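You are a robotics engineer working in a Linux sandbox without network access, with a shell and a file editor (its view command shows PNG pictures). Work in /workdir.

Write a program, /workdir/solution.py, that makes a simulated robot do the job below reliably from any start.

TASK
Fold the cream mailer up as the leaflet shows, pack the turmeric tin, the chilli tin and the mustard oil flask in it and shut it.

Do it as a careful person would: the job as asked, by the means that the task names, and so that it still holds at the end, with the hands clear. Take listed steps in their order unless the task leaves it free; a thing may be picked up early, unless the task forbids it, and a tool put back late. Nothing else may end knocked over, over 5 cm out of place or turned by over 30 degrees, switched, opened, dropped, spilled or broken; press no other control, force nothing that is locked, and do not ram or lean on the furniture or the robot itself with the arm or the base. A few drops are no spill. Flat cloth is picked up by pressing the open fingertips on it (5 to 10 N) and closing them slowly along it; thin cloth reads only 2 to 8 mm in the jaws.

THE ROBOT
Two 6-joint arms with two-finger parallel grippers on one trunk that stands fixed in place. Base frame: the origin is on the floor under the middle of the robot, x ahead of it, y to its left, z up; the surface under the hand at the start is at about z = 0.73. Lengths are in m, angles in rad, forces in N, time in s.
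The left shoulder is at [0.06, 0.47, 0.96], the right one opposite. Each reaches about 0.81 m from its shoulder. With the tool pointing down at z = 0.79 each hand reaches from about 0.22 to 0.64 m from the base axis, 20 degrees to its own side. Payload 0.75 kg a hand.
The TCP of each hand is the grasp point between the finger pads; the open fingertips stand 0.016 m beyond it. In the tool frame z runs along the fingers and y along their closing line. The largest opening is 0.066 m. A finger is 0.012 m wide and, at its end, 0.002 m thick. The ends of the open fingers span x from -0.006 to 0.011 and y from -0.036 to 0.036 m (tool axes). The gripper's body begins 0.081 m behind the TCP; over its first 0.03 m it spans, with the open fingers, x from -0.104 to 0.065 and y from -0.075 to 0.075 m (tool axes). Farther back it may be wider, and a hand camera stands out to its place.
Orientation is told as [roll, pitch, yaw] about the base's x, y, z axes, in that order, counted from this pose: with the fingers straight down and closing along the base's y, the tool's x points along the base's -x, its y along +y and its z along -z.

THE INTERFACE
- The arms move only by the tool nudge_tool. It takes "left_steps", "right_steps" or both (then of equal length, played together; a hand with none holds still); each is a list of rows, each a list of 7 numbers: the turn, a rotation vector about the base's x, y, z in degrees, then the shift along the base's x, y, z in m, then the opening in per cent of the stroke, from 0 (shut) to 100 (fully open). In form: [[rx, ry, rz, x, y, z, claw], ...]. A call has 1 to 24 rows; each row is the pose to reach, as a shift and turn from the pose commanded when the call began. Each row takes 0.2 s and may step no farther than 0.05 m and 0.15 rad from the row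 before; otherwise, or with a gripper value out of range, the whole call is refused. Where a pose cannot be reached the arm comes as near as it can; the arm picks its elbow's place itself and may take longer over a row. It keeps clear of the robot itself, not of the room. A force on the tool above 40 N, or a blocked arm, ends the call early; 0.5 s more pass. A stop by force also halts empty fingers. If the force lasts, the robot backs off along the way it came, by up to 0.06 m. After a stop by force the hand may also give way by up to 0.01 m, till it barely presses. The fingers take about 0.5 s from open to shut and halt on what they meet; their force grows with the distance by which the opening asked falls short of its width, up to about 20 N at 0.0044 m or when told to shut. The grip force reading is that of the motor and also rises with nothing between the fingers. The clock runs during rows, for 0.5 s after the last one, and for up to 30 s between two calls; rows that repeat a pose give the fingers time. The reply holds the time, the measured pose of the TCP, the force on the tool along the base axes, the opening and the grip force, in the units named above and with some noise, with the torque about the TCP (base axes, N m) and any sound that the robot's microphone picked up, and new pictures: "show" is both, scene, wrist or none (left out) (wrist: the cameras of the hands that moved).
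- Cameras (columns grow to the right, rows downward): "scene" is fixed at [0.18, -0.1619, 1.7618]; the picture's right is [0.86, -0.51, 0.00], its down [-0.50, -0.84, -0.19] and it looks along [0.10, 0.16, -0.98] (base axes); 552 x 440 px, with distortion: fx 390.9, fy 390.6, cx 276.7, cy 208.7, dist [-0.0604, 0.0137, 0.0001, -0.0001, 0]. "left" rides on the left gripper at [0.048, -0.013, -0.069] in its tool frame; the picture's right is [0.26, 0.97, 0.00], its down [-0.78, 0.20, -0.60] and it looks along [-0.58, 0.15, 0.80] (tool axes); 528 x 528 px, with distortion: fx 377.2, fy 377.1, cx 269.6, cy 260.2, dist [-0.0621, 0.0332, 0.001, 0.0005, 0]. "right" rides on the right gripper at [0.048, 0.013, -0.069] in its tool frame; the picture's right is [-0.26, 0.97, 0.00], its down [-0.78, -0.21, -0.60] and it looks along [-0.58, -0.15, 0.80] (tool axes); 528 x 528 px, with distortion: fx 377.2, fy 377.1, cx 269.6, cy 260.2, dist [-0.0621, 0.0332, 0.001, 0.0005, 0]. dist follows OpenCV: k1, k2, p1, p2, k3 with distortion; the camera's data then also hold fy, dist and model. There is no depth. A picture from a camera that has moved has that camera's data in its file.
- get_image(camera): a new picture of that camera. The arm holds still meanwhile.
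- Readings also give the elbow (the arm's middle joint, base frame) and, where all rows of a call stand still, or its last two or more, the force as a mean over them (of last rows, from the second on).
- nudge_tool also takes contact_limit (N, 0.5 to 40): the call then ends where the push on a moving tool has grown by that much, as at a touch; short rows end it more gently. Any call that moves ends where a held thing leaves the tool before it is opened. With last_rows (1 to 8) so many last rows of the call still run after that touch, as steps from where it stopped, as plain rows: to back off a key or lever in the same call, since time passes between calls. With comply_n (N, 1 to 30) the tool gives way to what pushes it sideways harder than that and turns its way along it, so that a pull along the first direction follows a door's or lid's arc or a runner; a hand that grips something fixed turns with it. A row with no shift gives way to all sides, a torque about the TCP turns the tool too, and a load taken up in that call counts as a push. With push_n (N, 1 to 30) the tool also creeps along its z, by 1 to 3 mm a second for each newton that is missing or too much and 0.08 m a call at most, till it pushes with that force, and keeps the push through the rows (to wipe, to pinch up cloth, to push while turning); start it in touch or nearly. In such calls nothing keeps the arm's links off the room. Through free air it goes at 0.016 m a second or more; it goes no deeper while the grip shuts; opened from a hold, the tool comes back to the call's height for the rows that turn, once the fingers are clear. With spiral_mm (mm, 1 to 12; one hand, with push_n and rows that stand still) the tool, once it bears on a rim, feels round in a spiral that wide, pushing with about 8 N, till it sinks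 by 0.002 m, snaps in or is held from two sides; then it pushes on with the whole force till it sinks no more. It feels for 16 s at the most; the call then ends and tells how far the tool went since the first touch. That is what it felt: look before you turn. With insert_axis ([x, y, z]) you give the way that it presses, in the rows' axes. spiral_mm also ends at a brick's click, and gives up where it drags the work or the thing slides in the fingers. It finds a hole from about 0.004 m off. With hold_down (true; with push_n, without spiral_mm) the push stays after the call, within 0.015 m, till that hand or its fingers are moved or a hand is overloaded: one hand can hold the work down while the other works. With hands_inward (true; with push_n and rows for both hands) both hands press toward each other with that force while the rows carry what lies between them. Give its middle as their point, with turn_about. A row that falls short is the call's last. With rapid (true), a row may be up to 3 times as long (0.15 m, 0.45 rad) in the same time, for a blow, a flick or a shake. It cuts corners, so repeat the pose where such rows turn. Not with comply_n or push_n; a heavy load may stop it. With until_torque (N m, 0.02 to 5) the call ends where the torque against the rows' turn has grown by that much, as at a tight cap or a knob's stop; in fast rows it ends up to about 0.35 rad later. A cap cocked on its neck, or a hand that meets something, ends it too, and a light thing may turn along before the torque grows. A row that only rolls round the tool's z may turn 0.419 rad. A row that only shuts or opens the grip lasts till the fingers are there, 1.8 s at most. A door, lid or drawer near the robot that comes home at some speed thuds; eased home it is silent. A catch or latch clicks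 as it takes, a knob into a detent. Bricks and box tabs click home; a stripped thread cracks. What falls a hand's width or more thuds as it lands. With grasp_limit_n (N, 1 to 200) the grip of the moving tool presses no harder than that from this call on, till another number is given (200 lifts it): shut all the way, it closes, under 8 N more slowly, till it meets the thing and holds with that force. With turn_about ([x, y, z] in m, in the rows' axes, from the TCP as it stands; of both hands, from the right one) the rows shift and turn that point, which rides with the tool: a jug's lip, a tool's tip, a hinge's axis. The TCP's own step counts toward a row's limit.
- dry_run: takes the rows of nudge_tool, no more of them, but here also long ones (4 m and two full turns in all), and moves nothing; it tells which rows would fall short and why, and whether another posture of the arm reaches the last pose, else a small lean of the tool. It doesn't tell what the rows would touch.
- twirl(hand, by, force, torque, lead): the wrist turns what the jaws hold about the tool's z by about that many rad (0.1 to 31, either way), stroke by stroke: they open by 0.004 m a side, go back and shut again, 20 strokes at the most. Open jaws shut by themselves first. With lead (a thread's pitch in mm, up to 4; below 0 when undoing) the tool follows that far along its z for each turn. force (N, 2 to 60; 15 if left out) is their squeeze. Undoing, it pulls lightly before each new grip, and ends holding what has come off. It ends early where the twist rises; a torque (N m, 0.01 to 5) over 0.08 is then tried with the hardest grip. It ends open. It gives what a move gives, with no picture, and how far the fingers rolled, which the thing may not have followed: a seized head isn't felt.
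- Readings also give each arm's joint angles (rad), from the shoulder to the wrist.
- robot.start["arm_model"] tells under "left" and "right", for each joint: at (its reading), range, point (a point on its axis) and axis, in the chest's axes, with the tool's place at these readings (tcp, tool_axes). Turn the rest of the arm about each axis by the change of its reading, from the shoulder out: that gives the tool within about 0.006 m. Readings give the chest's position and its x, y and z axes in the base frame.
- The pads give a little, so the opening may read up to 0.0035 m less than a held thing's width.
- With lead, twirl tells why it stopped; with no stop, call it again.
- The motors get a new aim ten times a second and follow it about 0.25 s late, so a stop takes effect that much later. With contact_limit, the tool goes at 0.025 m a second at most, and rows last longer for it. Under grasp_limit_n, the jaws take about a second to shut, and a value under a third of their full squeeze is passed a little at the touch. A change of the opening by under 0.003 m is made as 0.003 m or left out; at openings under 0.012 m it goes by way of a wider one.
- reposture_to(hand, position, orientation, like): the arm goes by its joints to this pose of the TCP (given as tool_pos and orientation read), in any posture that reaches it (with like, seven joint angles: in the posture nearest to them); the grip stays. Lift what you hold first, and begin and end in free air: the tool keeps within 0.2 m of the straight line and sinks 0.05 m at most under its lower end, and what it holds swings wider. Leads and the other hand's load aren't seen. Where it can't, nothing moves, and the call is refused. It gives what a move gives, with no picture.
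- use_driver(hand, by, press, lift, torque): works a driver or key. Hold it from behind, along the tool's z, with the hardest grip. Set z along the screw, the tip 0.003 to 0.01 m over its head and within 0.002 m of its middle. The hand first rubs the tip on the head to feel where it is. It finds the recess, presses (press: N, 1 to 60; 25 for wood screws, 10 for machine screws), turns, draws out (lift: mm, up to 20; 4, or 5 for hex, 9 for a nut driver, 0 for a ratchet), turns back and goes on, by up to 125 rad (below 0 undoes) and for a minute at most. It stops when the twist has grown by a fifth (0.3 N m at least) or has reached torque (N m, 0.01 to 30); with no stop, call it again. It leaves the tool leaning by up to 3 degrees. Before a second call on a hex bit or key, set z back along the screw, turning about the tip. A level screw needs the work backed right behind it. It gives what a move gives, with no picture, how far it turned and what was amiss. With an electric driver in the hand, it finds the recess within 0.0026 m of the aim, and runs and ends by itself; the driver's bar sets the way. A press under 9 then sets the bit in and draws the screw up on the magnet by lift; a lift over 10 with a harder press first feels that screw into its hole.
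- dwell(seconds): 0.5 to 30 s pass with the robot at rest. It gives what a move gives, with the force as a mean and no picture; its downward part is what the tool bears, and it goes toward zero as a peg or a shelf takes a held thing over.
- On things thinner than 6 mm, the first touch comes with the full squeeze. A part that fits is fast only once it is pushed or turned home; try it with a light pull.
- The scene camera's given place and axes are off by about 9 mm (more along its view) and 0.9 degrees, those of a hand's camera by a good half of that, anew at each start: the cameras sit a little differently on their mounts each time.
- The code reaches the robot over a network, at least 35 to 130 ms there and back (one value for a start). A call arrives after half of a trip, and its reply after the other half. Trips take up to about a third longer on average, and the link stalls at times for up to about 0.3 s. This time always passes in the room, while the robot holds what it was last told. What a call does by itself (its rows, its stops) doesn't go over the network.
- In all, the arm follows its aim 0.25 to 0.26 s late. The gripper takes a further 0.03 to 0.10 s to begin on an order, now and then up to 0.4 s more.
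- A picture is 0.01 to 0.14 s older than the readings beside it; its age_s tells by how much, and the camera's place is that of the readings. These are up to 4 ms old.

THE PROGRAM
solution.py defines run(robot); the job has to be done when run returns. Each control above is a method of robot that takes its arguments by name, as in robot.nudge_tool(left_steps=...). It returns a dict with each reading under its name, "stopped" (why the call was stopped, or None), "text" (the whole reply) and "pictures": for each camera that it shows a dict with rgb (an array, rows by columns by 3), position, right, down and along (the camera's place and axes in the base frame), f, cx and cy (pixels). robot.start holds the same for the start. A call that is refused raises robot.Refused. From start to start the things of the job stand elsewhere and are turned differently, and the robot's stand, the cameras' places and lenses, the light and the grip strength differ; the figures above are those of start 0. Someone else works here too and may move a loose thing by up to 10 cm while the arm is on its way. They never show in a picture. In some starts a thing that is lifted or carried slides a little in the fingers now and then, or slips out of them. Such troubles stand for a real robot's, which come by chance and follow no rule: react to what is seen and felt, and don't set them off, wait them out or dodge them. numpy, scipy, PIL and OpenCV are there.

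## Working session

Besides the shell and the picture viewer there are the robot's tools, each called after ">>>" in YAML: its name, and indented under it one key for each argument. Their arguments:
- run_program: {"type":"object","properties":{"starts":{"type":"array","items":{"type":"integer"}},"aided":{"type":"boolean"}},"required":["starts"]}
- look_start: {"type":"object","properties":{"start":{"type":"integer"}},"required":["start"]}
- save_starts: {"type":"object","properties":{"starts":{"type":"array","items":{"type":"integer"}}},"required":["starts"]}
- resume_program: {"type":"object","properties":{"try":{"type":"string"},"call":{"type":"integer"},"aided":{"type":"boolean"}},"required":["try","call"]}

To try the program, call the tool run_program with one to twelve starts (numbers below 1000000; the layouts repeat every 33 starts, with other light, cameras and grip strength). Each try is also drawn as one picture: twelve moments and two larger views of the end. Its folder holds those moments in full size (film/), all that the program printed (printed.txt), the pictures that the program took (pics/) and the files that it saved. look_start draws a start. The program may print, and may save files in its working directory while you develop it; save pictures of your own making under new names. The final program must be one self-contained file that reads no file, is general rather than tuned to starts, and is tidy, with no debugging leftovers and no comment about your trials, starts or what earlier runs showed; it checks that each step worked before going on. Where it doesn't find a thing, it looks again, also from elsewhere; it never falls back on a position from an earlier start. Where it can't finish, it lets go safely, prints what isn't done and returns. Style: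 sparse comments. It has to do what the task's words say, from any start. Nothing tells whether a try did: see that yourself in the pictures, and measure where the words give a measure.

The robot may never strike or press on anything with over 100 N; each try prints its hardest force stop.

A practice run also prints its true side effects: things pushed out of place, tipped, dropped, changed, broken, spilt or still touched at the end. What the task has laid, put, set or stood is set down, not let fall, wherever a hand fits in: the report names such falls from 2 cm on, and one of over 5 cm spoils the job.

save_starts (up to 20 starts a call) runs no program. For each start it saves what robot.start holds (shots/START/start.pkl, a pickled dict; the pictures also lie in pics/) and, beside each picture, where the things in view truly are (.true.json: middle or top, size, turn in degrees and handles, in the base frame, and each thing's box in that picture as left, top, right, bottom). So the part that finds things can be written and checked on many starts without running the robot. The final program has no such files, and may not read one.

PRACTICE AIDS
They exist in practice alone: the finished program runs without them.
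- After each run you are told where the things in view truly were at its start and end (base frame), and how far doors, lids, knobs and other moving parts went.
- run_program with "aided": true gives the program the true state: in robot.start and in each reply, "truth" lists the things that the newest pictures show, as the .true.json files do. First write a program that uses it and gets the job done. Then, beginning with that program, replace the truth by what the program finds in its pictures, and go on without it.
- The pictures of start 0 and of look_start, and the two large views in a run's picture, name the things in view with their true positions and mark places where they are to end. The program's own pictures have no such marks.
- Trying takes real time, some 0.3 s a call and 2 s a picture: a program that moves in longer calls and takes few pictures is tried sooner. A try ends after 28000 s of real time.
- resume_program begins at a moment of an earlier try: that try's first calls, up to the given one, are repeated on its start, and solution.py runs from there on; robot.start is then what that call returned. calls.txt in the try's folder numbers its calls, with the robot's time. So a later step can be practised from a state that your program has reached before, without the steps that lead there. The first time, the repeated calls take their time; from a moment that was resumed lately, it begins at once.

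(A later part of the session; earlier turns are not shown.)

```bash
cd /workdir && sed -n 1290,1720p solution.py
```

```text
ACROSS = vec(0, 1, 0)
HOVER = 80


def hand_balls(hand, pose):
    """Balls (x, y, z, radius) that fill the hand; the first two are the fingertips."""
    balls = [(3.5, f * (pose.gap / 2 + y), z, r) for y, z, r in ((1, 12, 5), (4, -3, 10), (8, -22, 16), (12, -48, 23)) for f in (1, -1)]
    balls += [(0, y, -82, 27) for y in (-52, -20, 20, 52)] + [(46, -13 * SIDE[hand], -78, 22), (-85, 0, -112, 30), (-50, 0, -118, 22)]
    balls = np.array(balls + [(0, 0, z, 40) for z in (-125, -165, -205)])
    return np.c_[pose.p + balls[:, :3] @ pose.R.T, balls[:, 3]]


def item_balls(item, spot):
    ends = (-15, 15) if item is FLASK else (0,)
    return np.array([(*(spot.centre + along * vec(cos(spot.yaw), sin(spot.yaw))), BOARD_Z + 10, 22) for along in ends])


class Room:
    """What a hand has to keep clear of: the mailer, the other items, the robot's stand and the leaflet."""

    def __init__(self, box, spots, back):
        shape = Shape(box)
        middles = (shape.corners.min(1) + shape.corners.max(1))[EDGE_PANEL] / 2
        card = np.r_[shape.points[::2], (shape.points + middles)[::3] / 2]
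        self.balls = np.vstack([np.c_[card, np.ones(len(card))], *(item_balls(*found) for found in spots.items())])
        self.back = back

    def clearance(self, balls):
        x, z, r = balls[:, 0], balls[:, 2], balls[:, 3]
        apart = np.linalg.norm(balls[:, None, :3] - self.balls[:, :3], axis=2) - self.balls[:, 3]
        stand = np.hypot(np.maximum(x - 180, 0), np.maximum(z - 830, 0))
        leaflet = (self.back - x) * sin(61) + (z - BOARD_Z) * cos(61)
        return (np.minimum(apart.min(1), np.minimum(stand, leaflet)) - r).min()


Grasp = namedtuple('Grasp', 'azimuth tilt via lift')


class Packer(Folder):
    def over(self, point, azimuth, tilt, gap, above=0):
        return at(vec(*point[:2], BOARD_Z + 10 + above), lean(azimuth, tilt, azimuth + 180), gap)

    def route(self, item, spot, grasp, gap, above):
        """Poses from over the item to beside the mailer, while the hand turns square to that."""
        side = SIDE[item.hand]
        points = np.array([spot.centre, *(self.box.point(x, y * side, 0)[:2] for x, y in (*grasp.via, (-15, 225)))])
        reached = np.cumsum(np.r_[0, np.linalg.norm(np.diff(points, axis=0), axis=1) + 1])
        count = 2 + int(max(reached[-1] / 30, abs(grasp.azimuth) / 15))
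        return [self.over([np.interp(u * reached[-1], reached, p) for p in points.T], grasp.azimuth * (1 - u) + self.box.place[2] * u,
                          grasp.tilt * (1 - u) + np.clip(grasp.tilt, 12, 16) * u, gap, above) for u in np.linspace(0, 1, count)]

    def plan(self, item, spot, room):
        """The grasp and route that leave most room with little turn and lean of the hand, and their merit."""
        hand, side, arm = item.hand, SIDE[item.hand], self.bot.arms[item.hand]

        def room_for(poses):
            if any(arm.solve(p.p + 6 * unit(p.p - shoulder(hand)), p.R) is None for p in poses):
                return -1000
            return min(room.clearance(hand_balls(hand, p)) for p in poses)

        bearing = np.arctan2(*(spot.centre - shoulder(hand)[:2])[::-1]) / D
        turns = (side * (spot.yaw - bearing)) % 180 + vec(0, 180) if item is FLASK else np.arange(15, 200, 15)
        options = []
        for azimuth, tilt in itertools.product(bearing + side * turns, (12, 18, 24, 30, 38, 4, -4, -12)):
            free = room_for([self.over(spot.centre, azimuth, tilt, STROKE, above) for above in (0, 30, HOVER)])
            options.append((min(free, 14) - abs(tilt - 12) / 3 - abs(azimuth) / 40, azimuth, tilt))
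        x = self.box.local(hand, vec(*spot.centre, 0))[0]
        plans = []
        for merit, azimuth, tilt in sorted(options)[-5:]:
            for via, lift in itertools.product(((), ((x, 260),), ((x, 300), (0, 300))), (35, 70)):
                grasp = Grasp(azimuth, tilt, via, lift)
                free = min(room_for(self.route(item, spot, grasp, STROKE, HOVER)), room_for(self.route(item, spot, grasp, item.width, lift)))
                plans.append((merit + min(free, 20) - len(via) - lift / 20, grasp))
        return max(plans, key=lambda p: p[0])

    def slot(self, item, tilt, gap, above=0, push=0):
        low = 2 + 10 + item.width / 2 * abs(sin(item.roll))
        pose = self.pose(item.hand, (1.6 * (tilt - 12), item.slot, low + above), (tilt, 0, -180), gap, push=(0, 0, -push))
        return self.about(pose, (0, item.slot * SIDE[item.hand], low + above), vec(1, 0, 0), item.roll * SIDE[item.hand])

    def holds(self, item):
        return abs(self.bot.arms[item.hand].gap - item.width + 1.5) < 4

    def take(self, item, spot, room):
        """Go down on the item, looking at it on the way, and shut the fingers on it."""
        bot, hand = self.bot, item.hand
        merit, grasp = self.plan(item, spot, room)
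        if merit < -25:
            raise Trouble(f'there is no room to take the {item.name}')
        self.go(**{hand: self.route(item, spot, grasp, STROKE, HOVER)[::-1]})
        for above in (HOVER, 35):
            bot.move(80, 1, **{hand: self.over(spot.centre, grasp.azimuth, grasp.tilt, STROKE, above)})
            seen = find_items(bot.look(hand), np.c_[spot.centre - 150, spot.centre + 150]).get(item)
            turned = 0 if seen is None else (seen.yaw - spot.yaw + 90) % 180 - 90
            if seen is None or np.linalg.norm(seen.centre - spot.centre) > 15 or abs(turned) > 12:
                bot.move(120, **{hand: self.route(item, spot, grasp, STROKE, HOVER)})
                raise Trouble(f'the {item.name} is not where it was')
            spot, grasp = seen, grasp._replace(azimuth=grasp.azimuth + turned)
        bot.move(50, 1, **{hand: [self.over(spot.centre, grasp.azimuth, grasp.tilt, STROKE, above) for above in (30, 0)]})
        bot.move(50, 2, **{hand: self.over(spot.centre, grasp.azimuth, grasp.tilt, 0)})
        if not self.holds(item):
            bot.move(50, 1, **{hand: self.over(spot.centre, grasp.azimuth, grasp.tilt, STROKE)})
            bot.move(120, **{hand: self.route(item, spot, grasp, STROKE, HOVER)})
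            raise Trouble(f'the {item.name} is not in the fingers')
        return spot, grasp

    def set_down(self, item, centre, azimuth, tilt, height):
        """Raise the held item to that height over the board, carry it to a place and set it down there."""
        bot, hand = self.bot, item.hand

        def there(gap, above=0):
            return self.over(centre, azimuth, tilt, gap, above)

        now = bot.aimed(hand)
        bot.move(70, holding=True, **{hand: Pose(now.p + UP * max(there(0, height).p[2] - now.p[2], 0), now.R, 0)})
        bot.move(90, holding=True, **{hand: bot.swing(hand, there(0, height))})
        bot.move(50, 2, holding=True, **{hand: [there(0, 8), there(0)._replace(push=-3 * UP)]})
        bot.move(40, 2, **{hand: there(STROKE)})
        bot.move(100, **{hand: there(STROKE, HOVER)})

    def pack(self, item, spot, room):
        bot, hand = self.bot, item.hand
        spot, grasp = self.take(item, spot, room)
        tilt = np.clip(grasp.tilt, 12, 16)
        beside = self.pose(hand, (-15, 160, 76), (tilt, 0, -180))
        try:
            bot.move(90, holding=True, **{hand: self.route(item, spot, grasp, 0, grasp.lift) + [beside, self.slot(item, tilt, 0, 62)]})
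            bot.move(50, 2, holding=True, **{hand: [self.slot(item, tilt, 0, 10), self.slot(item, tilt, 0, 0, 3)]})
        except Trouble:
            if self.holds(item):
                self.set_down(item, spot.centre, grasp.azimuth, grasp.tilt, 66)
            raise
        gap = item.width + 5
        bot.move(40, 2, **{hand: self.slot(item, tilt, gap)})
        bot.move(100, **{hand: [self.slot(item, tilt, gap, 90), self.pose(hand, (-25, 190, 150), (tilt, -10, -180), gap)]})

    def hold_side(self, hand, y, **others):
        """Press both open fingertips on the top of a side wall. Returns the way off it."""
        def on_wall(above=0, out=0, push=0):
            return self.pose(hand, (-23, y + out, 55 + above), (0, -50, 90), 38, push=(0, 0, -push))

        self.go(**{hand: on_wall(70, 30)}, **others)
        for _ in range(3):
            self.bot.move(100, 1, **{hand: on_wall(10)})
            self.bot.move(60, 1, **{hand: [on_wall(), on_wall(push=15)]})
            if self.tip(hand)[2] > 46:
                return [on_wall(3), on_wall(14, 10), on_wall(70, 30)]
            self.bot.move(60, **{hand: on_wall(20)})
            y -= 4
        raise Trouble('the side wall is not under the fingers')

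    def on_front(self, hand, gap, above=0, push=0):
        """Astride the front wall; the open hand stands forward, clear of the tuck flap."""
        return self.pose(hand, (-51.4 - max(gap / 2 - 6, 0), 10 + .3 * above, 24 + above), (0, -17, 90), gap, push=(0, 0, -push))

    def hold_front(self, hand, wide, push):
        self.go(**{hand: [self.on_front(hand, wide, above) for above in (110, 45, 0)]})
        self.bot.move(50, 1, **{hand: [self.on_front(hand, gap) for gap in (12, 0, 0)] + [self.on_front(hand, 0, push=push)]})
        if self.tip(hand)[2] > 38 or self.bot.arms[hand].gap > 9:
            raise Trouble('the front wall is not between the fingers')

    def leave_front(self, hand, wide):
        self.bot.move(60, **{hand: [self.on_front(hand, gap) for gap in (0, 14, 14, wide)]})
        self.bot.move(150, **{hand: self.on_front(hand, wide, 110)})

    def move_tray(self, target):
        """Slide the mailer by its front wall."""
        hand, wide = self.front_hand(), STROKE if self.box.folds['tuck'] > 20 else 24
        self.hold_front(hand, wide, 0)
        self.box.place = target.copy()
        self.bot.move(50, 2, **{hand: self.on_front(hand, 0)})
        self.leave_front(hand, wide)

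    def with_lid(self, pose):
        """A pose that is meant for the upright lid, carried along with the lid if that leans."""
        lid = self.box.folds['lid']
        return self.about(pose, LID, ACROSS, -lid) if lid > 6 else pose

    def fold_tuck(self, hand):
        """Pinch the tuck flap from the side and roll it over."""
        bot, other = self.bot, OTHER[hand]

        def grip(fold, gap, back=0):
            pose = self.pose(hand, LID + (0, 52 + back, 118 + .58 * back), (0, -60, 90), gap)
            return self.with_lid(self.about(pose, LID + 100 * UP, ACROSS, -fold))

        rest = max(self.box.folds['tuck'], 0)
        off = self.hold_side(other, 78, **{hand: [grip(0, 40, 90), grip(rest, 40, 70)]})
        bot.move(100, **{hand: grip(rest, 40)})
        bot.move(40, 1, **{hand: grip(rest, 0)})
        bot.move(100, **{hand: [grip(a, 0) for a in np.linspace(rest, 138, 10)[1:]]})
        bot.wait(6)
        bot.move(120, **{hand: [grip(a, 0) for a in (115, 95, 80)] + [grip(80, 30)] * 2 + [grip(80, 30, 70)]})
        self.go(200, **{hand: [grip(40, 30, 90), grip(0, 30, 90)], other: off})

    def fold_wing(self, hand):
        bot, other = self.bot, OTHER[hand]

        def behind(x, y, gap, push=(0, 0), away=0):
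            return self.with_lid(self.pose(hand, vec(x, y, 95) + away * vec(0, 55, 35), (0, -59, -90), gap, -1, (*push, 0)))

        arc = ((62, 113, 64), (33, 112, 64, (-2, -1)), (17, 99, 64, (-1.5, -2.5)), (17, 81, 64, (0, -3)), (23, 68, 64, (0, -2)),
               (33, 61, 58), (46, 61, 9))
        self.hold_front(other, STROKE, 10)
        self.go(200, **{hand: [behind(75, 113, 64, away=1), behind(75, 113, 64)]})
        bot.move(60, **{hand: [behind(*a) for a in arc]})
        bot.wait(2)
        bot.move(120, **{hand: [behind(x, y, 55 - x) for x, y in ((33, 61), (27, 69), (22, 86))]
                         + [behind(22, 103, 40), behind(22, 103, 40, away=1)]})
        self.leave_front(other, STROKE)

    def on_lid(self, hand, fold, r, tilt=0, gap=STROKE, above=0, press=0):
        """The rear fingertip on the lid, r from its crease, with the push that bends the lid that far."""
        spring = 0 if above else np.clip((fold - self.box.folds['lid']) / 15, 0, 1.5)
        tip = LID + ry(-fold) @ vec(1 + above, -25, r)
        return self.pose(hand, tip, (tilt, -18, -90), gap, 1, ry(-fold) @ vec(-spring - press, 0, 0))

    def astride(self, hand, fold, tuck, down):
        """One fingertip on the lid and the other so far down the tuck flap, which they hold at its angle."""
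        line = ry(-fold) @ (vec(1, 0, 71) - vec(0, 0, 100) - ry(-tuck) @ vec(1, 0, down))
        return self.on_lid(hand, fold, 71, np.arctan2(line[2], line[0]) / D, np.linalg.norm(line))

    def shut(self, hand):
        """Lower the lid, and keep the tuck flap bent in until its edge is well behind the front wall."""
        bot, other = self.bot, OTHER[hand]
        rest = np.clip(self.box.folds['tuck'], 55, 85)
        low = np.interp(rest, (60, 76), (56, 52))
        arc = [(a, 84) for a in np.linspace(np.clip(self.box.folds['lid'], 0, low - 4), low - 3, 6)]
        start = self.on_lid(hand, *arc[0], above=7)
        off = self.hold_side(other, 85.5, **{hand: [start._replace(p=start.p + 96 * UP), start]})
        bot.move(50, 1, **{hand: [self.on_lid(hand, *a) for a in (*arc, (low, 71))]})
        bot.move(40, 1, **{hand: [self.astride(hand, low, tuck, 29) for tuck in (rest + 4, 102)]})
        bot.move(80, **{other: off})
        bot.move(40, 1, **{hand: [self.astride(hand, low, tuck, 29) for tuck in (116, 130)]})
        bot.move(40, 1, **{hand: [self.astride(hand, *a) for a in ((63, 130, 29), (71, 125, 25), (77, 118, 19))]})
        bot.move(60, **{hand: self.on_lid(hand, 81, 71)})
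        bot.move(40, 3, **{hand: [self.on_lid(hand, 90, 71, press=press) for press in (1, 10)]})
        bot.move(80, **{hand: [self.on_lid(hand, 90, 71, above=above) for above in (1, 90)]})


# ---------------------------------------------------------------- the job

Step = namedtuple('Step', 'name action hoped')
TRIES = 5


class Job(Packer):
    """Looks at the mailer, does the first step that is still open, and looks again."""

    def __init__(self, bot, box, board, leaflet):
        super().__init__(bot, box)
        self.board, self.leaflet, self.home = board, leaflet, vec(WORK[0], box.place[1], 0)
        self.bounds = (180, box.place[0] + 290), (box.place[1] - 520, box.place[1] + 520)
        self.spots, self.packed, self.clicked, self.tries = {}, {}, set(), Counter()

    def note_items(self, views):
        for view in views:
            for item, spot in find_items(view, self.bounds).items():
                self.spots[item] = spot
                self.packed[item] = (np.abs(self.box.local('left', vec(*spot.centre, 0))[:2]) < [34, 72]).all()

    def survey(self, hoped):
        if self.box.folds['tuck'] > 20:
            hoped = {'tuck': self.box.folds['tuck'], **hoped}
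        for _ in range(3):
            self.rest()
            views, before = [self.bot.look(camera) for camera in (*HANDS, 'scene')], self.box.place
            share = fit_box(views, self.board, self.box, hoped)
            if share > .8 and np.linalg.norm((self.box.place - before) * [1, 1, 3]) < 25:
                break
        else:
            raise Trouble('the mailer is not seen clearly')
        for hand in HANDS:
            wall = dict.fromkeys((f'{hand} {part}' for part in ('outer', 'top', 'inner', 'front ear', 'back ear')), 89.7)
            wall.update(front=88.5, back=89)
            outer, rolled = self.box.side_folds(hand)
            if outer > 77 and rolled > 155 and (hand in self.clicked or self.tries[f'roll the {hand} side'] >= 3):
                self.box.folds.update(wall)
                self.box.locked.update(wall)
        self.note_items(views[::-1])

    def search(self, item):
        """Look for the item from one place after another."""
        bot = self.bot
        for hand in (item.hand, OTHER[item.hand]):
            for x, y, tilt in ((110, 280, 25), (0, 340, 15), (200, 180, 40), (60, 420, 25), (-30, 180, 10)):
                if item in self.spots:
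                    return
                side = SIDE[hand]
                pose = looking_at(bot.arms[hand], self.box.point(x, y * side, 0), lean(0, tilt, 180), 320)
                if bot.arms[hand].solve(pose.p, pose.R) is not None:
                    self.go(settle=1, **{hand: pose})
                    self.note_items([bot.look('scene'), bot.look(hand)])
            self.rest()
        if item not in self.spots:
            raise Trouble(f'the {item.name} was not found')

    def room(self):
        return Room(self.box, self.spots, min(self.leaflet, self.bounds[0][1]))

    def fetch(self, item):
        self.search(item)
        if self.packed[item]:
            return
        spot = self.spots.pop(item)
        if self.plan(item, spot, self.room())[0] > 0:
            self.pack(item, spot, self.room())
        else:
            # Behind the tray, the lid is in the hand's way.
            self.move_tray(WORK - [0, 105 * SIDE[item.hand], 0])
            self.survey({})
            self.search(item)
            self.set_aside(item)

    def margin(self, item, spot):
        """How far the item lies from where the mailer will be folded and packed."""
        y = self.home[1]
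        low, high = vec(WORK[0] - 55, min(y - 213, WORK[1] - 160)), vec(WORK[0] + 95, max(y + 213, WORK[1] + 160))
        balls = item_balls(item, spot)
        return (np.linalg.norm(balls[:, :2] - np.clip(balls[:, :2], low, high), axis=1) - balls[:, 3]).min()

    def set_aside(self, item):
        spot, side = self.spots.pop(item), SIDE[item.hand]
        room = self.room()

        def merit(target):
            apart = room.clearance(item_balls(item, target))
            return min(self.margin(item, target), 35) + min(apart, 60) - np.linalg.norm(target.centre - spot.centre) / 20

        targets = [Spot(vec(x, self.home[1] + y * side), 20 * side) for x in range(360, 461, 25) for y in range(260, 341, 20)]
        target, (_, grasp) = max(targets, key=merit), self.take(item, spot, room)
        self.set_down(item, target.centre, target.yaw, grasp.tilt, 45)

    def roll(self, hand):
        self.roll_side(hand)
        if 'click' in self.bot.heard:
            self.clicked.add(hand)

    def astray(self, target, slack):
        off = self.box.place - target
        return np.linalg.norm(off * [1, 1, 4]) > slack or off[0] < -11

    def forming_step(self):
        box, folds = self.box, self.box.folds
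        loose = [hand for hand in ('right', 'left') if f'{hand} outer' not in box.locked]
        eared = max(folds[f'{hand} {wall} ear'] for hand in HANDS for wall in ('front', 'back')) > 45
        if not loose:
            return None
        # Where the leaflet leaves the flat blank too little room, it is turned so that a hand gets at its front edge.
        depth = self.leaflet - BLANK[:, 0].max() - 3
        cramped = depth < WORK[0] - 7
        flat = vec(min(WORK[0], depth - 6 * cramped), self.home[1], 0)
        if folds['front'] < 8:
            for item in ITEMS:
                if item not in self.spots:
                    return Step(f'find the {item.name}', lambda: self.search(item), {})
                if self.margin(item, self.spots[item]) < 0:
                    return Step(f'set the {item.name} aside', lambda: self.set_aside(item), {})
            target = flat + [0, 0, -25 * cramped]
            if box.place[0] < target[0] - 7 or self.astray(target, 40 if cramped else 80):
                return Step('shift the blank', lambda: self.shift_blank(target), {})
        if folds['front'] < 78 and folds['back'] < 15:
            return Step('fold the front wall', self.fold_front, {'front': 87})
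        target, slack = (self.home, 30) if folds['back'] > 15 else (flat, 30 if cramped else 80)
        if self.astray(target, slack):
            return Step('move the mailer back', lambda: self.move_tray(target), {})
        if folds['back'] < 74 and not eared:
            return Step('fold the back wall', lambda: self.fold_back('right'), {'back': 85})
        for hand in loose:
            walls = [wall for wall in ('front', 'back') if folds[f'{hand} {wall} ear'] < 68]
            if walls and folds[f'{hand} outer'] < 15:
                return Step(f'fold the {hand} ears', lambda: self.fold_ears(hand, walls), {f'{hand} {wall} ear': 90 for wall in walls})
        for hand in loose[::-1]:
            out, up = box.side_edge(hand)
            if out > 60 and up < 60:
                return Step(f'raise the {hand} side', lambda: self.raise_side(hand), {f'{hand} outer': 27, f'{hand} top': 38})
        hand = loose[0]
        return Step(f'roll the {hand} side', lambda: self.roll(hand), {f'{hand} {part}': 90 for part in ('outer', 'top', 'inner')})

    def closing_step(self):
        folds = self.box.folds
        if folds['lid'] < 14 or not self.tries['shut the lid']:
            if self.astray(WORK, 24):
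                return Step('move the tray', lambda: self.move_tray(WORK), {})
            for item in ITEMS:
                if not self.packed.get(item):
                    return Step(f'pack the {item.name}', lambda: self.fetch(item), {})
            if folds['tuck'] < 68 and folds['right wing'] < 45:
                return Step('fold the tuck flap', lambda: self.fold_tuck('right'), {'tuck': 80})
            for hand in ('right', 'left'):
                if folds[f'{hand} wing'] < 83:
                    return Step(f'fold the {hand} wing', lambda: self.fold_wing(hand), {f'{hand} wing': 93})
        elif folds['lid'] > 85:
            return None
        return Step('shut the lid', lambda: self.shut('left'), {'lid': 90, 'tuck': 89})

    def attempt(self, step):
        self.tries[step.name] += 1
        if self.tries[step.name] > TRIES:
            raise Trouble(f'could not {step.name}')
        self.effort = .85 + .15 * self.tries[step.name]
        try:
            step.action()
        except Trouble as trouble:
            print(f'{step.name}: {trouble}')
            self.bot.withdraw()
        self.survey(step.hoped)

    def work(self):
        while step := self.forming_step() or self.closing_step():
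            self.attempt(step)


def undone(job):
    formed = job and all(f'{hand} outer' in job.box.locked for hand in HANDS)
    packing = [f'pack the {item.name}' for item in ITEMS if not (job and job.packed.get(item))]
    return ['fold the mailer up'] * (not formed) + packing + ['shut the mailer']


def run(robot):
    bot, job = Robot(robot), None
    try:
        place, views = calibrate(bot)
        job = Job(bot, Box(place), find_board(views[-1], place), find_leaflet(views[-1], place))
        job.note_items(views)
        job.survey({})
        job.work()
        print('The mailer is folded, packed and shut.')
    except (Trouble, ValueError, cv2.error) as trouble:
        bot.withdraw()
        print(f'Not done: {", ".join(undone(job))} ({trouble}).')
```

>>> run_program:
  starts: [1981,1984,1987,1989,1992,1993,1995,1997,1998,2000,2001]

```text
start 1981: the program ran to its end; ended at 783 s after 355 calls; force stops 0; side effects: none; picture: runs/077_start1981/film.png
truly, at the start (base frame, m): cream mailer middle [0.348, -0.02, 0.743], turned -90.0 degrees; turmeric tin middle [0.336, 0.246, 0.755], turned 111.0 degrees; cream mailer inside top [0.352, -0.02, 0.744], turned -90.0 degrees; chilli tin middle [0.528, 0.273, 0.755], turned -65.0 degrees; mustard oil flask middle [0.405, -0.39, 0.752], turned 63.0 degrees; cream mailer left inner wall middle [0.348, 0.153, 0.743], turned to -0.0 degrees (shut 90.0, open 0.0); cream mailer left wall top middle [0.348, 0.125, 0.743], turned to -0.0 degrees (shut 90.0, open 0.0); cream mailer right outer wall middle [0.348, -0.137, 0.743], turned to 0.0 degrees (shut 90.0, open 0.0); cream mailer right wall top middle [0.348, -0.165, 0.743], turned to -0.0 degrees (shut 90.0, open 0.0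); cream mailer right front ear middle [0.273, -0.13, 0.743], turned to -0.0 degrees (shut 90.0, open 0.0); cream mailer left outer wall middle [0.348, 0.097, 0.743], turned to 0.0 degrees (shut 90.0, open 0.0); cream mailer right inner wall middle [0.348, -0.193, 0.743], turned to -0.0 degrees (shut 90.0, open 0.0); cream mailer left back ear middle [0.423, 0.09, 0.743], turned to 0.0 degrees (shut 90.0, open 0.0); cream mailer right back ear middle [0.423, -0.13, 0.743], turned to 0.0 degrees (shut 90.0, open 0.0); cream mailer front wall middle [0.271, -0.02, 0.743], turned to 0.0 degrees (shut 90.0, open 0.0); cream mailer left front ear middle [0.273, 0.09, 0.743], turned to -0.0 degrees (shut 90.0, open 0.0)
truly, at the end (base frame, m): cream mailer right wall top middle [0.339, -0.102, 0.795], turned to 96.9 degrees (shut 90.0, open 0.0); cream mailer left wall top middle [0.335, 0.075, 0.795], turned to 96.8 degrees (shut 90.0, open 0.0); cream mailer right outer wall middle [0.339, -0.105, 0.769], turned to 89.5 degrees (shut 90.0, open 0.0); cream mailer right lid wing middle [0.338, -0.095, 0.774], turned to 91.9 degrees (shut 90.0, open 0.0); cream mailer right inner wall middle [0.339, -0.099, 0.769], turned to 82.3 degrees (shut 90.0, open 0.0); cream mailer left outer wall middle [0.335, 0.077, 0.769], turned to 89.5 degrees (shut 90.0, open 0.0); cream mailer left lid wing middle [0.334, 0.068, 0.774], turned to 93.3 degrees (shut 90.0, open 0.0); cream mailer left inner wall middle [0.335, 0.072, 0.769], turned to 82.4 degrees (shut 90.0, open 0.0); cream mailer lid middle [0.337, -0.014, 0.793], turned to 90.8 degrees (shut 90.0, open 0.0); cream mailer front wall middle [0.285, -0.015, 0.769], turned to 89.0 degrees (shut 90.0, open 0.0); cream mailer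 tuck flap middle [0.287, -0.015, 0.768], turned to 88.8 degrees (shut 90.0, open 0.0); cream mailer back wall middle [0.387, -0.013, 0.769], turned to 91.5 degrees (shut 90.0, open 0.0); blue styling board middle [0.413, -0.02, 0.736], turned -90.0 degrees; red towel middle [0.571, 0.478, 0.755], its own corners [[0.664, 0.406, 0.731], [0.557, 0.498, 0.731], [0.521, 0.412, 0.731], [0.652, 0.522, 0.731]], 21% lying open
truly, parts that move: cream mailer left inner wall turns from 90 (shut) to 0 (open) degrees: -0 at the start, -0 to 106.1 on the way, 82.4 at the end; cream mailer left wall top turns from 90 (shut) to 0 (open) degrees: -0 at the start, -1.4 to 102.8 on the way, 96.8 at the end; cream mailer right outer wall turns from 90 (shut) to 0 (open) degrees: 0 at the start, 0 to 90.7 on the way, 89.5 at the end; cream mailer right wall top turns from 90 (shut) to 0 (open) degrees: -0 at the start, -0 to 97.9 on the way, 96.9 at the end; cream mailer right front ear turns from 90 (shut) to 0 (open) degrees: -0 at the start, -26.8 to 162 on the way, 89.4 at the end; cream mailer left outer wall turns from 90 (shut) to 0 (open) degrees: 0 at the start, -1.5 to 90.5 on the way, 89.5 at the end; cream mailer right inner wall turns from 90 (shut) to 0 (open) degrees: -0 at the start, -0 to 106.8 on the way, 82.3 at the end; cream mailer left back ear turns from 90 (shut) to 0 (open) degrees: 0 at the start, -7.4 to 168.1 on the way, 89.5 at the end
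The mailer is folded, packed and shut.

start 1984: the program ran to its end; ended at 802 s after 346 calls; force stops 0; side effects: none; picture: runs/077_start1984/film.png
truly, at the start (base frame, m): cream mailer middle [0.298, -0.07, 0.743], turned -90.0 degrees; turmeric tin middle [0.368, 0.266, 0.755], turned -14.0 degrees; cream mailer inside top [0.302, -0.07, 0.744], turned -90.0 degrees; chilli tin middle [0.484, 0.131, 0.755], turned 48.0 degrees; mustard oil flask middle [0.37, -0.327, 0.752], turned 7.0 degrees; cream mailer right back ear middle [0.373, -0.18, 0.743], turned to 0.0 degrees (shut 90.0, open 0.0); cream mailer right lid wing middle [0.452, -0.172, 0.743], turned to 0.0 degrees (shut 90.0, open 0.0); cream mailer back wall middle [0.375, -0.07, 0.743], turned to -0.0 degrees (shut 90.0, open 0.0); cream mailer right outer wall middle [0.298, -0.187, 0.743], turned to 0.0 degrees (shut 90.0, open 0.0); blue styling board middle [0.363, -0.07, 0.736], turned -90.0 degrees; cream mailer right wall top middle [0.298, -0.215, 0.743], turned to -0.0 degrees (shut 90.0, open 0.0); cream mailer lid middle [0.451, -0.07, 0.743], turned to -0.0 degrees (shut 90.0, open 0.0); cream mailer right inner wall middle [0.298, -0.243, 0.743], turned to -0.0 degrees (shut 90.0, open 0.0); cream mailer tuck flap middle [0.524, -0.07, 0.743], turned to -0.0 degrees (shut 90.0, open 0.0); cream mailer right front ear middle [0.223, -0.18, 0.743], turned to -0.0 degrees (shut 90.0, open 0.0); cream mailer left inner wall middle [0.298, 0.103, 0.743], turned to -0.0 degrees (shut 90.0, open 0.0)
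truly, at the end (base frame, m): cream mailer middle [0.328, -0.022, 0.743], turned -90.0 degrees; cream mailer right wall top middle [0.329, -0.11, 0.795], turned to 95.9 degrees (shut 90.0, open 0.0); cream mailer left wall top middle [0.328, 0.067, 0.795], turned to 95.7 degrees (shut 90.0, open 0.0); cream mailer right outer wall middle [0.329, -0.113, 0.769], turned to 89.5 degrees (shut 90.0, open 0.0); cream mailer right lid wing middle [0.328, -0.103, 0.774], turned to 92.4 degrees (shut 90.0, open 0.0); cream mailer left outer wall middle [0.328, 0.069, 0.769], turned to 89.5 degrees (shut 90.0, open 0.0); cream mailer left lid wing middle [0.327, 0.06, 0.774], turned to 92.9 degrees (shut 90.0, open 0.0); cream mailer right inner wall middle [0.329, -0.108, 0.769], turned to 83.3 degrees (shut 90.0, open 0.0); cream mailer left inner wall middle [0.328, 0.064, 0.769], turned to 83.4 degrees (shut 90.0, open 0.0); cream mailer lid middle [0.328, -0.022, 0.793], turned to 90.9 degrees (shut 90.0, open 0.0); blue styling board middle [0.363, -0.07, 0.736], turned -90.0 degrees; cream mailer back wall middle [0.379, -0.021, 0.769], turned to 91.5 degrees (shut 90.0, open 0.0); cream mailer front wall middle [0.277, -0.022, 0.769], turned to 89.0 degrees (shut 90.0, open 0.0); cream mailer tuck flap middle [0.279, -0.022, 0.768], turned to 88.7 degrees (shut 90.0, open 0.0); red towel middle [0.521, 0.428, 0.755], its own corners [[0.614, 0.356, 0.731], [0.507, 0.448, 0.731], [0.471, 0.362, 0.731], [0.602, 0.472, 0.731]], 21% lying open; mailer leaflet middle [0.692, -0.131, 0.863], turned -89.0 degrees
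truly, parts that move: cream mailer right back ear turns from 90 (shut) to 0 (open) degrees: 0 at the start, -1 to 167.6 on the way, 89.5 at the end; cream mailer right lid wing turns from 90 (shut) to 0 (open) degrees: 0 at the start, -3.7 to 164.5 on the way, 92.4 at the end; cream mailer back wall turns from 90 (shut) to 0 (open) degrees: -0 at the start, -0 to 144.1 on the way, 91.5 at the end; cream mailer right outer wall turns from 90 (shut) to 0 (open) degrees: 0 at the start, -0.1 to 91.6 on the way, 89.5 at the end; cream mailer right wall top turns from 90 (shut) to 0 (open) degrees: -0 at the start, -0 to 97.9 on the way, 95.9 at the end; cream mailer lid turns from 90 (shut) to 0 (open) degrees: -0 at the start, -3.3 to 90.9 on the way, 90.9 at the end; cream mailer right inner wall turns from 90 (shut) to 0 (open) degrees: -0 at the start, -0 to 108.3 on the way, 83.3 at the end; cream mailer tuck flap turns from 90 (shut) to 0 (open) degrees: -0 at the start, -0 to 136.2 on the way, 88.7 at the end
The mailer is folded, packed and shut.

start 1987: the program ran to its end; ended at 713 s after 298 calls; force stops 0; side effects: none; picture: runs/077_start1987/film.png
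truly, at the start (base frame, m): cream mailer middle [0.398, -0.02, 0.743], turned -90.0 degrees; turmeric tin middle [0.463, 0.267, 0.755], turned -93.0 degrees; cream mailer inside top [0.402, -0.02, 0.744], turned -90.0 degrees; chilli tin middle [0.616, 0.228, 0.755], turned 73.0 degrees; mustard oil flask middle [0.43, -0.362, 0.752], turned 120.0 degrees; cream mailer right front ear middle [0.323, -0.13, 0.743], turned to -0.0 degrees (shut 90.0, open 0.0); cream mailer right outer wall middle [0.398, -0.137, 0.743], turned to 0.0 degrees (shut 90.0, open 0.0); cream mailer right wall top middle [0.398, -0.165, 0.743], turned to -0.0 degrees (shut 90.0, open 0.0); cream mailer front wall middle [0.321, -0.02, 0.743], turned to 0.0 degrees (shut 90.0, open 0.0); cream mailer right inner wall middle [0.398, -0.193, 0.743], turned to -0.0 degrees (shut 90.0, open 0.0); cream mailer left inner wall middle [0.398, 0.153, 0.743], turned to -0.0 degrees (shut 90.0, open 0.0); cream mailer right back ear middle [0.473, -0.13, 0.743], turned to 0.0 degrees (shut 90.0, open 0.0); cream mailer left wall top middle [0.398, 0.125, 0.743], turned to -0.0 degrees (shut 90.0, open 0.0); cream mailer left outer wall middle [0.398, 0.097, 0.743], turned to 0.0 degrees (shut 90.0, open 0.0); cream mailer back wall middle [0.475, -0.02, 0.743], turned to -0.0 degrees (shut 90.0, open 0.0); blue styling board middle [0.463, -0.02, 0.736], turned -90.0 degrees
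truly, at the end (base frame, m): cream mailer inside top [0.342, -0.02, 0.744], turned -88.0 degrees; cream mailer left wall top middle [0.335, 0.069, 0.795], turned to 96.3 degrees (shut 90.0, open 0.0); cream mailer right wall top middle [0.34, -0.109, 0.795], turned to 87.9 degrees (shut 90.0, open 0.0); cream mailer left outer wall middle [0.335, 0.071, 0.769], turned to 89.5 degrees (shut 90.0, open 0.0); cream mailer left lid wing middle [0.335, 0.062, 0.774], turned to 92.5 degrees (shut 90.0, open 0.0); cream mailer right outer wall middle [0.341, -0.111, 0.769], turned to 89.5 degrees (shut 90.0, open 0.0); cream mailer right lid wing middle [0.339, -0.102, 0.774], turned to 90.9 degrees (shut 90.0, open 0.0); cream mailer left inner wall middle [0.335, 0.066, 0.769], turned to 82.8 degrees (shut 90.0, open 0.0); cream mailer right inner wall middle [0.34, -0.106, 0.77], turned to 91.3 degrees (shut 90.0, open 0.0); cream mailer lid middle [0.338, -0.02, 0.793], turned to 90.8 degrees (shut 90.0, open 0.0); cream mailer back wall middle [0.388, -0.019, 0.769], turned to 91.5 degrees (shut 90.0, open 0.0); cream mailer front wall middle [0.286, -0.022, 0.769], turned to 89.0 degrees (shut 90.0, open 0.0); cream mailer tuck flap middle [0.288, -0.021, 0.768], turned to 88.8 degrees (shut 90.0, open 0.0); blue styling board middle [0.463, -0.02, 0.736], turned -90.0 degrees
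truly, parts that move: cream mailer right front ear turns from 90 (shut) to 0 (open) degrees: -0 at the start, -25 to 161.2 on the way, 89.4 at the end; cream mailer right outer wall turns from 90 (shut) to 0 (open) degrees: 0 at the start, 0 to 90.9 on the way, 89.5 at the end; cream mailer right wall top turns from 90 (shut) to 0 (open) degrees: -0 at the start, -0 to 90 on the way, 87.9 at the end; cream mailer front wall turns from 90 (shut) to 0 (open) degrees: 0 at the start, 0 to 148.1 on the way, 89 at the end; cream mailer right inner wall turns from 90 (shut) to 0 (open) degrees: -0 at the start, -0.1 to 107.8 on the way, 91.3 at the end; cream mailer left inner wall turns from 90 (shut) to 0 (open) degrees: -0 at the start, -0 to 106.2 on the way, 82.8 at the end; cream mailer right back ear turns from 90 (shut) to 0 (open) degrees: 0 at the start, -1.1 to 164.6 on the way, 89.5 at the end; cream mailer left wall top turns from 90 (shut) to 0 (open) degrees: -0 at the start, -1.5 to 102.9 on the way, 96.3 at the end
The mailer is folded, packed and shut.

start 1989: the program ran to its end; ended at 773 s after 327 calls; force stops 0; side effects: none; picture: runs/077_start1989/film.png
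truly, at the start (base frame, m): cream mailer middle [0.348, -0.02, 0.743], turned -90.0 degrees; turmeric tin middle [0.379, 0.365, 0.755], turned -5.0 degrees; cream mailer inside top [0.352, -0.02, 0.744], turned -90.0 degrees; chilli tin middle [0.509, 0.301, 0.755], turned -112.0 degrees; mustard oil flask middle [0.349, -0.306, 0.752], turned 153.0 degrees; cream mailer right outer wall middle [0.348, -0.137, 0.743], turned to 0.0 degrees (shut 90.0, open 0.0); cream mailer right wall top middle [0.348, -0.165, 0.743], turned to -0.0 degrees (shut 90.0, open 0.0); cream mailer right front ear middle [0.273, -0.13, 0.743], turned to -0.0 degrees (shut 90.0, open 0.0); cream mailer right inner wall middle [0.348, -0.193, 0.743], turned to -0.0 degrees (shut 90.0, open 0.0); cream mailer right back ear middle [0.423, -0.13, 0.743], turned to 0.0 degrees (shut 90.0, open 0.0); cream mailer front wall middle [0.271, -0.02, 0.743], turned to 0.0 degrees (shut 90.0, open 0.0); cream mailer back wall middle [0.425, -0.02, 0.743], turned to -0.0 degrees (shut 90.0, open 0.0); blue styling board middle [0.413, -0.02, 0.736], turned -90.0 degrees; cream mailer right lid wing middle [0.502, -0.122, 0.743], turned to 0.0 degrees (shut 90.0, open 0.0); cream mailer lid middle [0.501, -0.02, 0.743], turned to -0.0 degrees (shut 90.0, open 0.0); cream mailer left outer wall middle [0.348, 0.097, 0.743], turned to 0.0 degrees (shut 90.0, open 0.0)
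truly, at the end (base frame, m): cream mailer right wall top middle [0.34, -0.098, 0.795], turned to 86.3 degrees (shut 90.0, open 0.0); cream mailer left wall top middle [0.337, 0.079, 0.795], turned to 95.8 degrees (shut 90.0, open 0.0); cream mailer left outer wall middle [0.337, 0.081, 0.769], turned to 89.5 degrees (shut 90.0, open 0.0); cream mailer right outer wall middle [0.34, -0.101, 0.769], turned to 89.5 degrees (shut 90.0, open 0.0); cream mailer right lid wing middle [0.339, -0.091, 0.774], turned to 91.7 degrees (shut 90.0, open 0.0); cream mailer left lid wing middle [0.336, 0.072, 0.774], turned to 92.2 degrees (shut 90.0, open 0.0); cream mailer right inner wall middle [0.34, -0.095, 0.77], turned to 92.9 degrees (shut 90.0, open 0.0); cream mailer left inner wall middle [0.337, 0.076, 0.769], turned to 83.4 degrees (shut 90.0, open 0.0); cream mailer lid middle [0.339, -0.01, 0.793], turned to 90.8 degrees (shut 90.0, open 0.0); cream mailer back wall middle [0.389, -0.009, 0.769], turned to 91.5 degrees (shut 90.0, open 0.0); cream mailer front wall middle [0.287, -0.01, 0.769], turned to 89.0 degrees (shut 90.0, open 0.0); cream mailer tuck flap middle [0.289, -0.01, 0.768], turned to 88.8 degrees (shut 90.0, open 0.0); blue styling board middle [0.413, -0.02, 0.736], turned -90.0 degrees; mailer leaflet middle [0.717, -0.085, 0.863], turned -90.0 degrees; red towel middle [0.571, 0.478, 0.755], its own corners [[0.664, 0.406, 0.731], [0.557, 0.498, 0.731], [0.521, 0.412, 0.731], [0.652, 0.522, 0.731]], 21% lying open
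truly, parts that move: cream mailer right outer wall turns from 90 (shut) to 0 (open) degrees: 0 at the start, 0 to 90.5 on the way, 89.5 at the end; cream mailer right wall top turns from 90 (shut) to 0 (open) degrees: -0 at the start, -0.2 to 88.1 on the way, 86.3 at the end; cream mailer right front ear turns from 90 (shut) to 0 (open) degrees: -0 at the start, -27.7 to 161.3 on the way, 89.4 at the end; cream mailer right inner wall turns from 90 (shut) to 0 (open) degrees: -0 at the start, -0.8 to 109.1 on the way, 92.9 at the end; cream mailer right back ear turns from 90 (shut) to 0 (open) degrees: 0 at the start, -1 to 165.9 on the way, 89.5 at the end; cream mailer front wall turns from 90 (shut) to 0 (open) degrees: 0 at the start, 0 to 149.6 on the way, 89 at the end; cream mailer back wall turns from 90 (shut) to 0 (open) degrees: -0 at the start, -0.1 to 142.9 on the way, 91.5 at the end; cream mailer right lid wing turns from 90 (shut) to 0 (open) degrees: 0 at the start, -7.9 to 165.1 on the way, 91.7 at the end
The mailer is folded, packed and shut.

start 1992: the program ran to its end; ended at 949 s after 404 calls; force stops 0; side effects: none; picture: runs/077_start1992/film.png
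truly, at the start (base frame, m): cream mailer middle [0.348, -0.02, 0.743], turned -90.0 degrees; turmeric tin middle [0.402, 0.213, 0.755], turned 58.0 degrees; cream mailer inside top [0.352, -0.02, 0.744], turned -90.0 degrees; chilli tin middle [0.559, 0.23, 0.755], turned 90.0 degrees; mustard oil flask middle [0.467, -0.211, 0.752], turned 143.0 degrees; cream mailer right outer wall middle [0.348, -0.137, 0.743], turned to 0.0 degrees (shut 90.0, open 0.0); cream mailer right wall top middle [0.348, -0.165, 0.743], turned to -0.0 degrees (shut 90.0, open 0.0); cream mailer right front ear middle [0.273, -0.13, 0.743], turned to -0.0 degrees (shut 90.0, open 0.0); cream mailer right inner wall middle [0.348, -0.193, 0.743], turned to -0.0 degrees (shut 90.0, open 0.0); cream mailer right back ear middle [0.423, -0.13, 0.743], turned to 0.0 degrees (shut 90.0, open 0.0); cream mailer left inner wall middle [0.348, 0.153, 0.743], turned to -0.0 degrees (shut 90.0, open 0.0); cream mailer left wall top middle [0.348, 0.125, 0.743], turned to -0.0 degrees (shut 90.0, open 0.0); cream mailer front wall middle [0.271, -0.02, 0.743], turned to 0.0 degrees (shut 90.0, open 0.0); cream mailer left outer wall middle [0.348, 0.097, 0.743], turned to 0.0 degrees (shut 90.0, open 0.0); cream mailer left front ear middle [0.273, 0.09, 0.743], turned to -0.0 degrees (shut 90.0, open 0.0); cream mailer back wall middle [0.425, -0.02, 0.743], turned to -0.0 degrees (shut 90.0, open 0.0)
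truly, at the end (base frame, m): cream mailer left wall top middle [0.329, 0.074, 0.795], turned to 95.8 degrees (shut 90.0, open 0.0); cream mailer right wall top middle [0.336, -0.103, 0.795], turned to 95.7 degrees (shut 90.0, open 0.0); cream mailer left outer wall middle [0.329, 0.076, 0.769], turned to 89.5 degrees (shut 90.0, open 0.0); cream mailer left lid wing middle [0.328, 0.067, 0.774], turned to 91.8 degrees (shut 90.0, open 0.0); cream mailer right outer wall middle [0.336, -0.106, 0.769], turned to 89.5 degrees (shut 90.0, open 0.0); cream mailer right lid wing middle [0.335, -0.096, 0.774], turned to 93.5 degrees (shut 90.0, open 0.0); cream mailer left inner wall middle [0.329, 0.071, 0.769], turned to 83.4 degrees (shut 90.0, open 0.0); cream mailer right inner wall middle [0.336, -0.1, 0.769], turned to 83.5 degrees (shut 90.0, open 0.0); cream mailer lid middle [0.332, -0.015, 0.793], turned to 90.8 degrees (shut 90.0, open 0.0); cream mailer back wall middle [0.383, -0.012, 0.769], turned to 91.5 degrees (shut 90.0, open 0.0); cream mailer front wall middle [0.281, -0.017, 0.769], turned to 89.0 degrees (shut 90.0, open 0.0); cream mailer tuck flap middle [0.283, -0.017, 0.768], turned to 88.8 degrees (shut 90.0, open 0.0); blue styling board middle [0.413, -0.02, 0.736], turned -90.0 degrees; red towel middle [0.571, 0.478, 0.755], its own corners [[0.664, 0.406, 0.731], [0.557, 0.498, 0.731], [0.521, 0.412, 0.731], [0.652, 0.522, 0.731]], 21% lying open
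truly, parts that move: cream mailer right outer wall turns from 90 (shut) to 0 (open) degrees: 0 at the start, 0 to 91.1 on the way, 89.5 at the end; cream mailer right wall top turns from 90 (shut) to 0 (open) degrees: -0 at the start, -0 to 97.4 on the way, 95.7 at the end; cream mailer right front ear turns from 90 (shut) to 0 (open) degrees: -0 at the start, -27.7 to 160.8 on the way, 89.4 at the end; cream mailer right inner wall turns from 90 (shut) to 0 (open) degrees: -0 at the start, -0 to 108.7 on the way, 83.5 at the end; cream mailer right back ear turns from 90 (shut) to 0 (open) degrees: 0 at the start, -1.1 to 166.8 on the way, 89.5 at the end; cream mailer left inner wall turns from 90 (shut) to 0 (open) degrees: -0 at the start, -0.7 to 107.9 on the way, 83.4 at the end; cream mailer left wall top turns from 90 (shut) to 0 (open) degrees: -0 at the start, -1.4 to 103.1 on the way, 95.8 at the end; cream mailer front wall turns from 90 (shut) to 0 (open) degrees: 0 at the start, 0 to 150 on the way, 89 at the end
The mailer is folded, packed and shut.

start 1993: the program ran to its end; ended at 711 s after 298 calls; force stops 0; side effects: none; picture: runs/077_start1993/film.png
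truly, at the start (base frame, m): cream mailer middle [0.348, -0.12, 0.743], turned -90.0 degrees; turmeric tin middle [0.326, 0.19, 0.755], turned 124.0 degrees; cream mailer inside top [0.352, -0.12, 0.744], turned -90.0 degrees; chilli tin middle [0.552, 0.222, 0.755], turned -127.0 degrees; mustard oil flask middle [0.353, -0.387, 0.752], turned -80.0 degrees; cream mailer left inner wall middle [0.348, 0.053, 0.743], turned to -0.0 degrees (shut 90.0, open 0.0); cream mailer left wall top middle [0.348, 0.025, 0.743], turned to -0.0 degrees (shut 90.0, open 0.0); cream mailer left outer wall middle [0.348, -0.003, 0.743], turned to 0.0 degrees (shut 90.0, open 0.0); cream mailer left front ear middle [0.273, -0.01, 0.743], turned to -0.0 degrees (shut 90.0, open 0.0); cream mailer left back ear middle [0.423, -0.01, 0.743], turned to 0.0 degrees (shut 90.0, open 0.0); cream mailer right outer wall middle [0.348, -0.237, 0.743], turned to 0.0 degrees (shut 90.0, open 0.0); cream mailer right wall top middle [0.348, -0.265, 0.743], turned to -0.0 degrees (shut 90.0, open 0.0); cream mailer right back ear middle [0.423, -0.23, 0.743], turned to 0.0 degrees (shut 90.0, open 0.0); cream mailer right inner wall middle [0.348, -0.293, 0.743], turned to -0.0 degrees (shut 90.0, open 0.0); cream mailer left lid wing middle [0.502, -0.018, 0.743], turned to 0.0 degrees (shut 90.0, open 0.0); cream mailer right front ear middle [0.273, -0.23, 0.743], turned to -0.0 degrees (shut 90.0, open 0.0)
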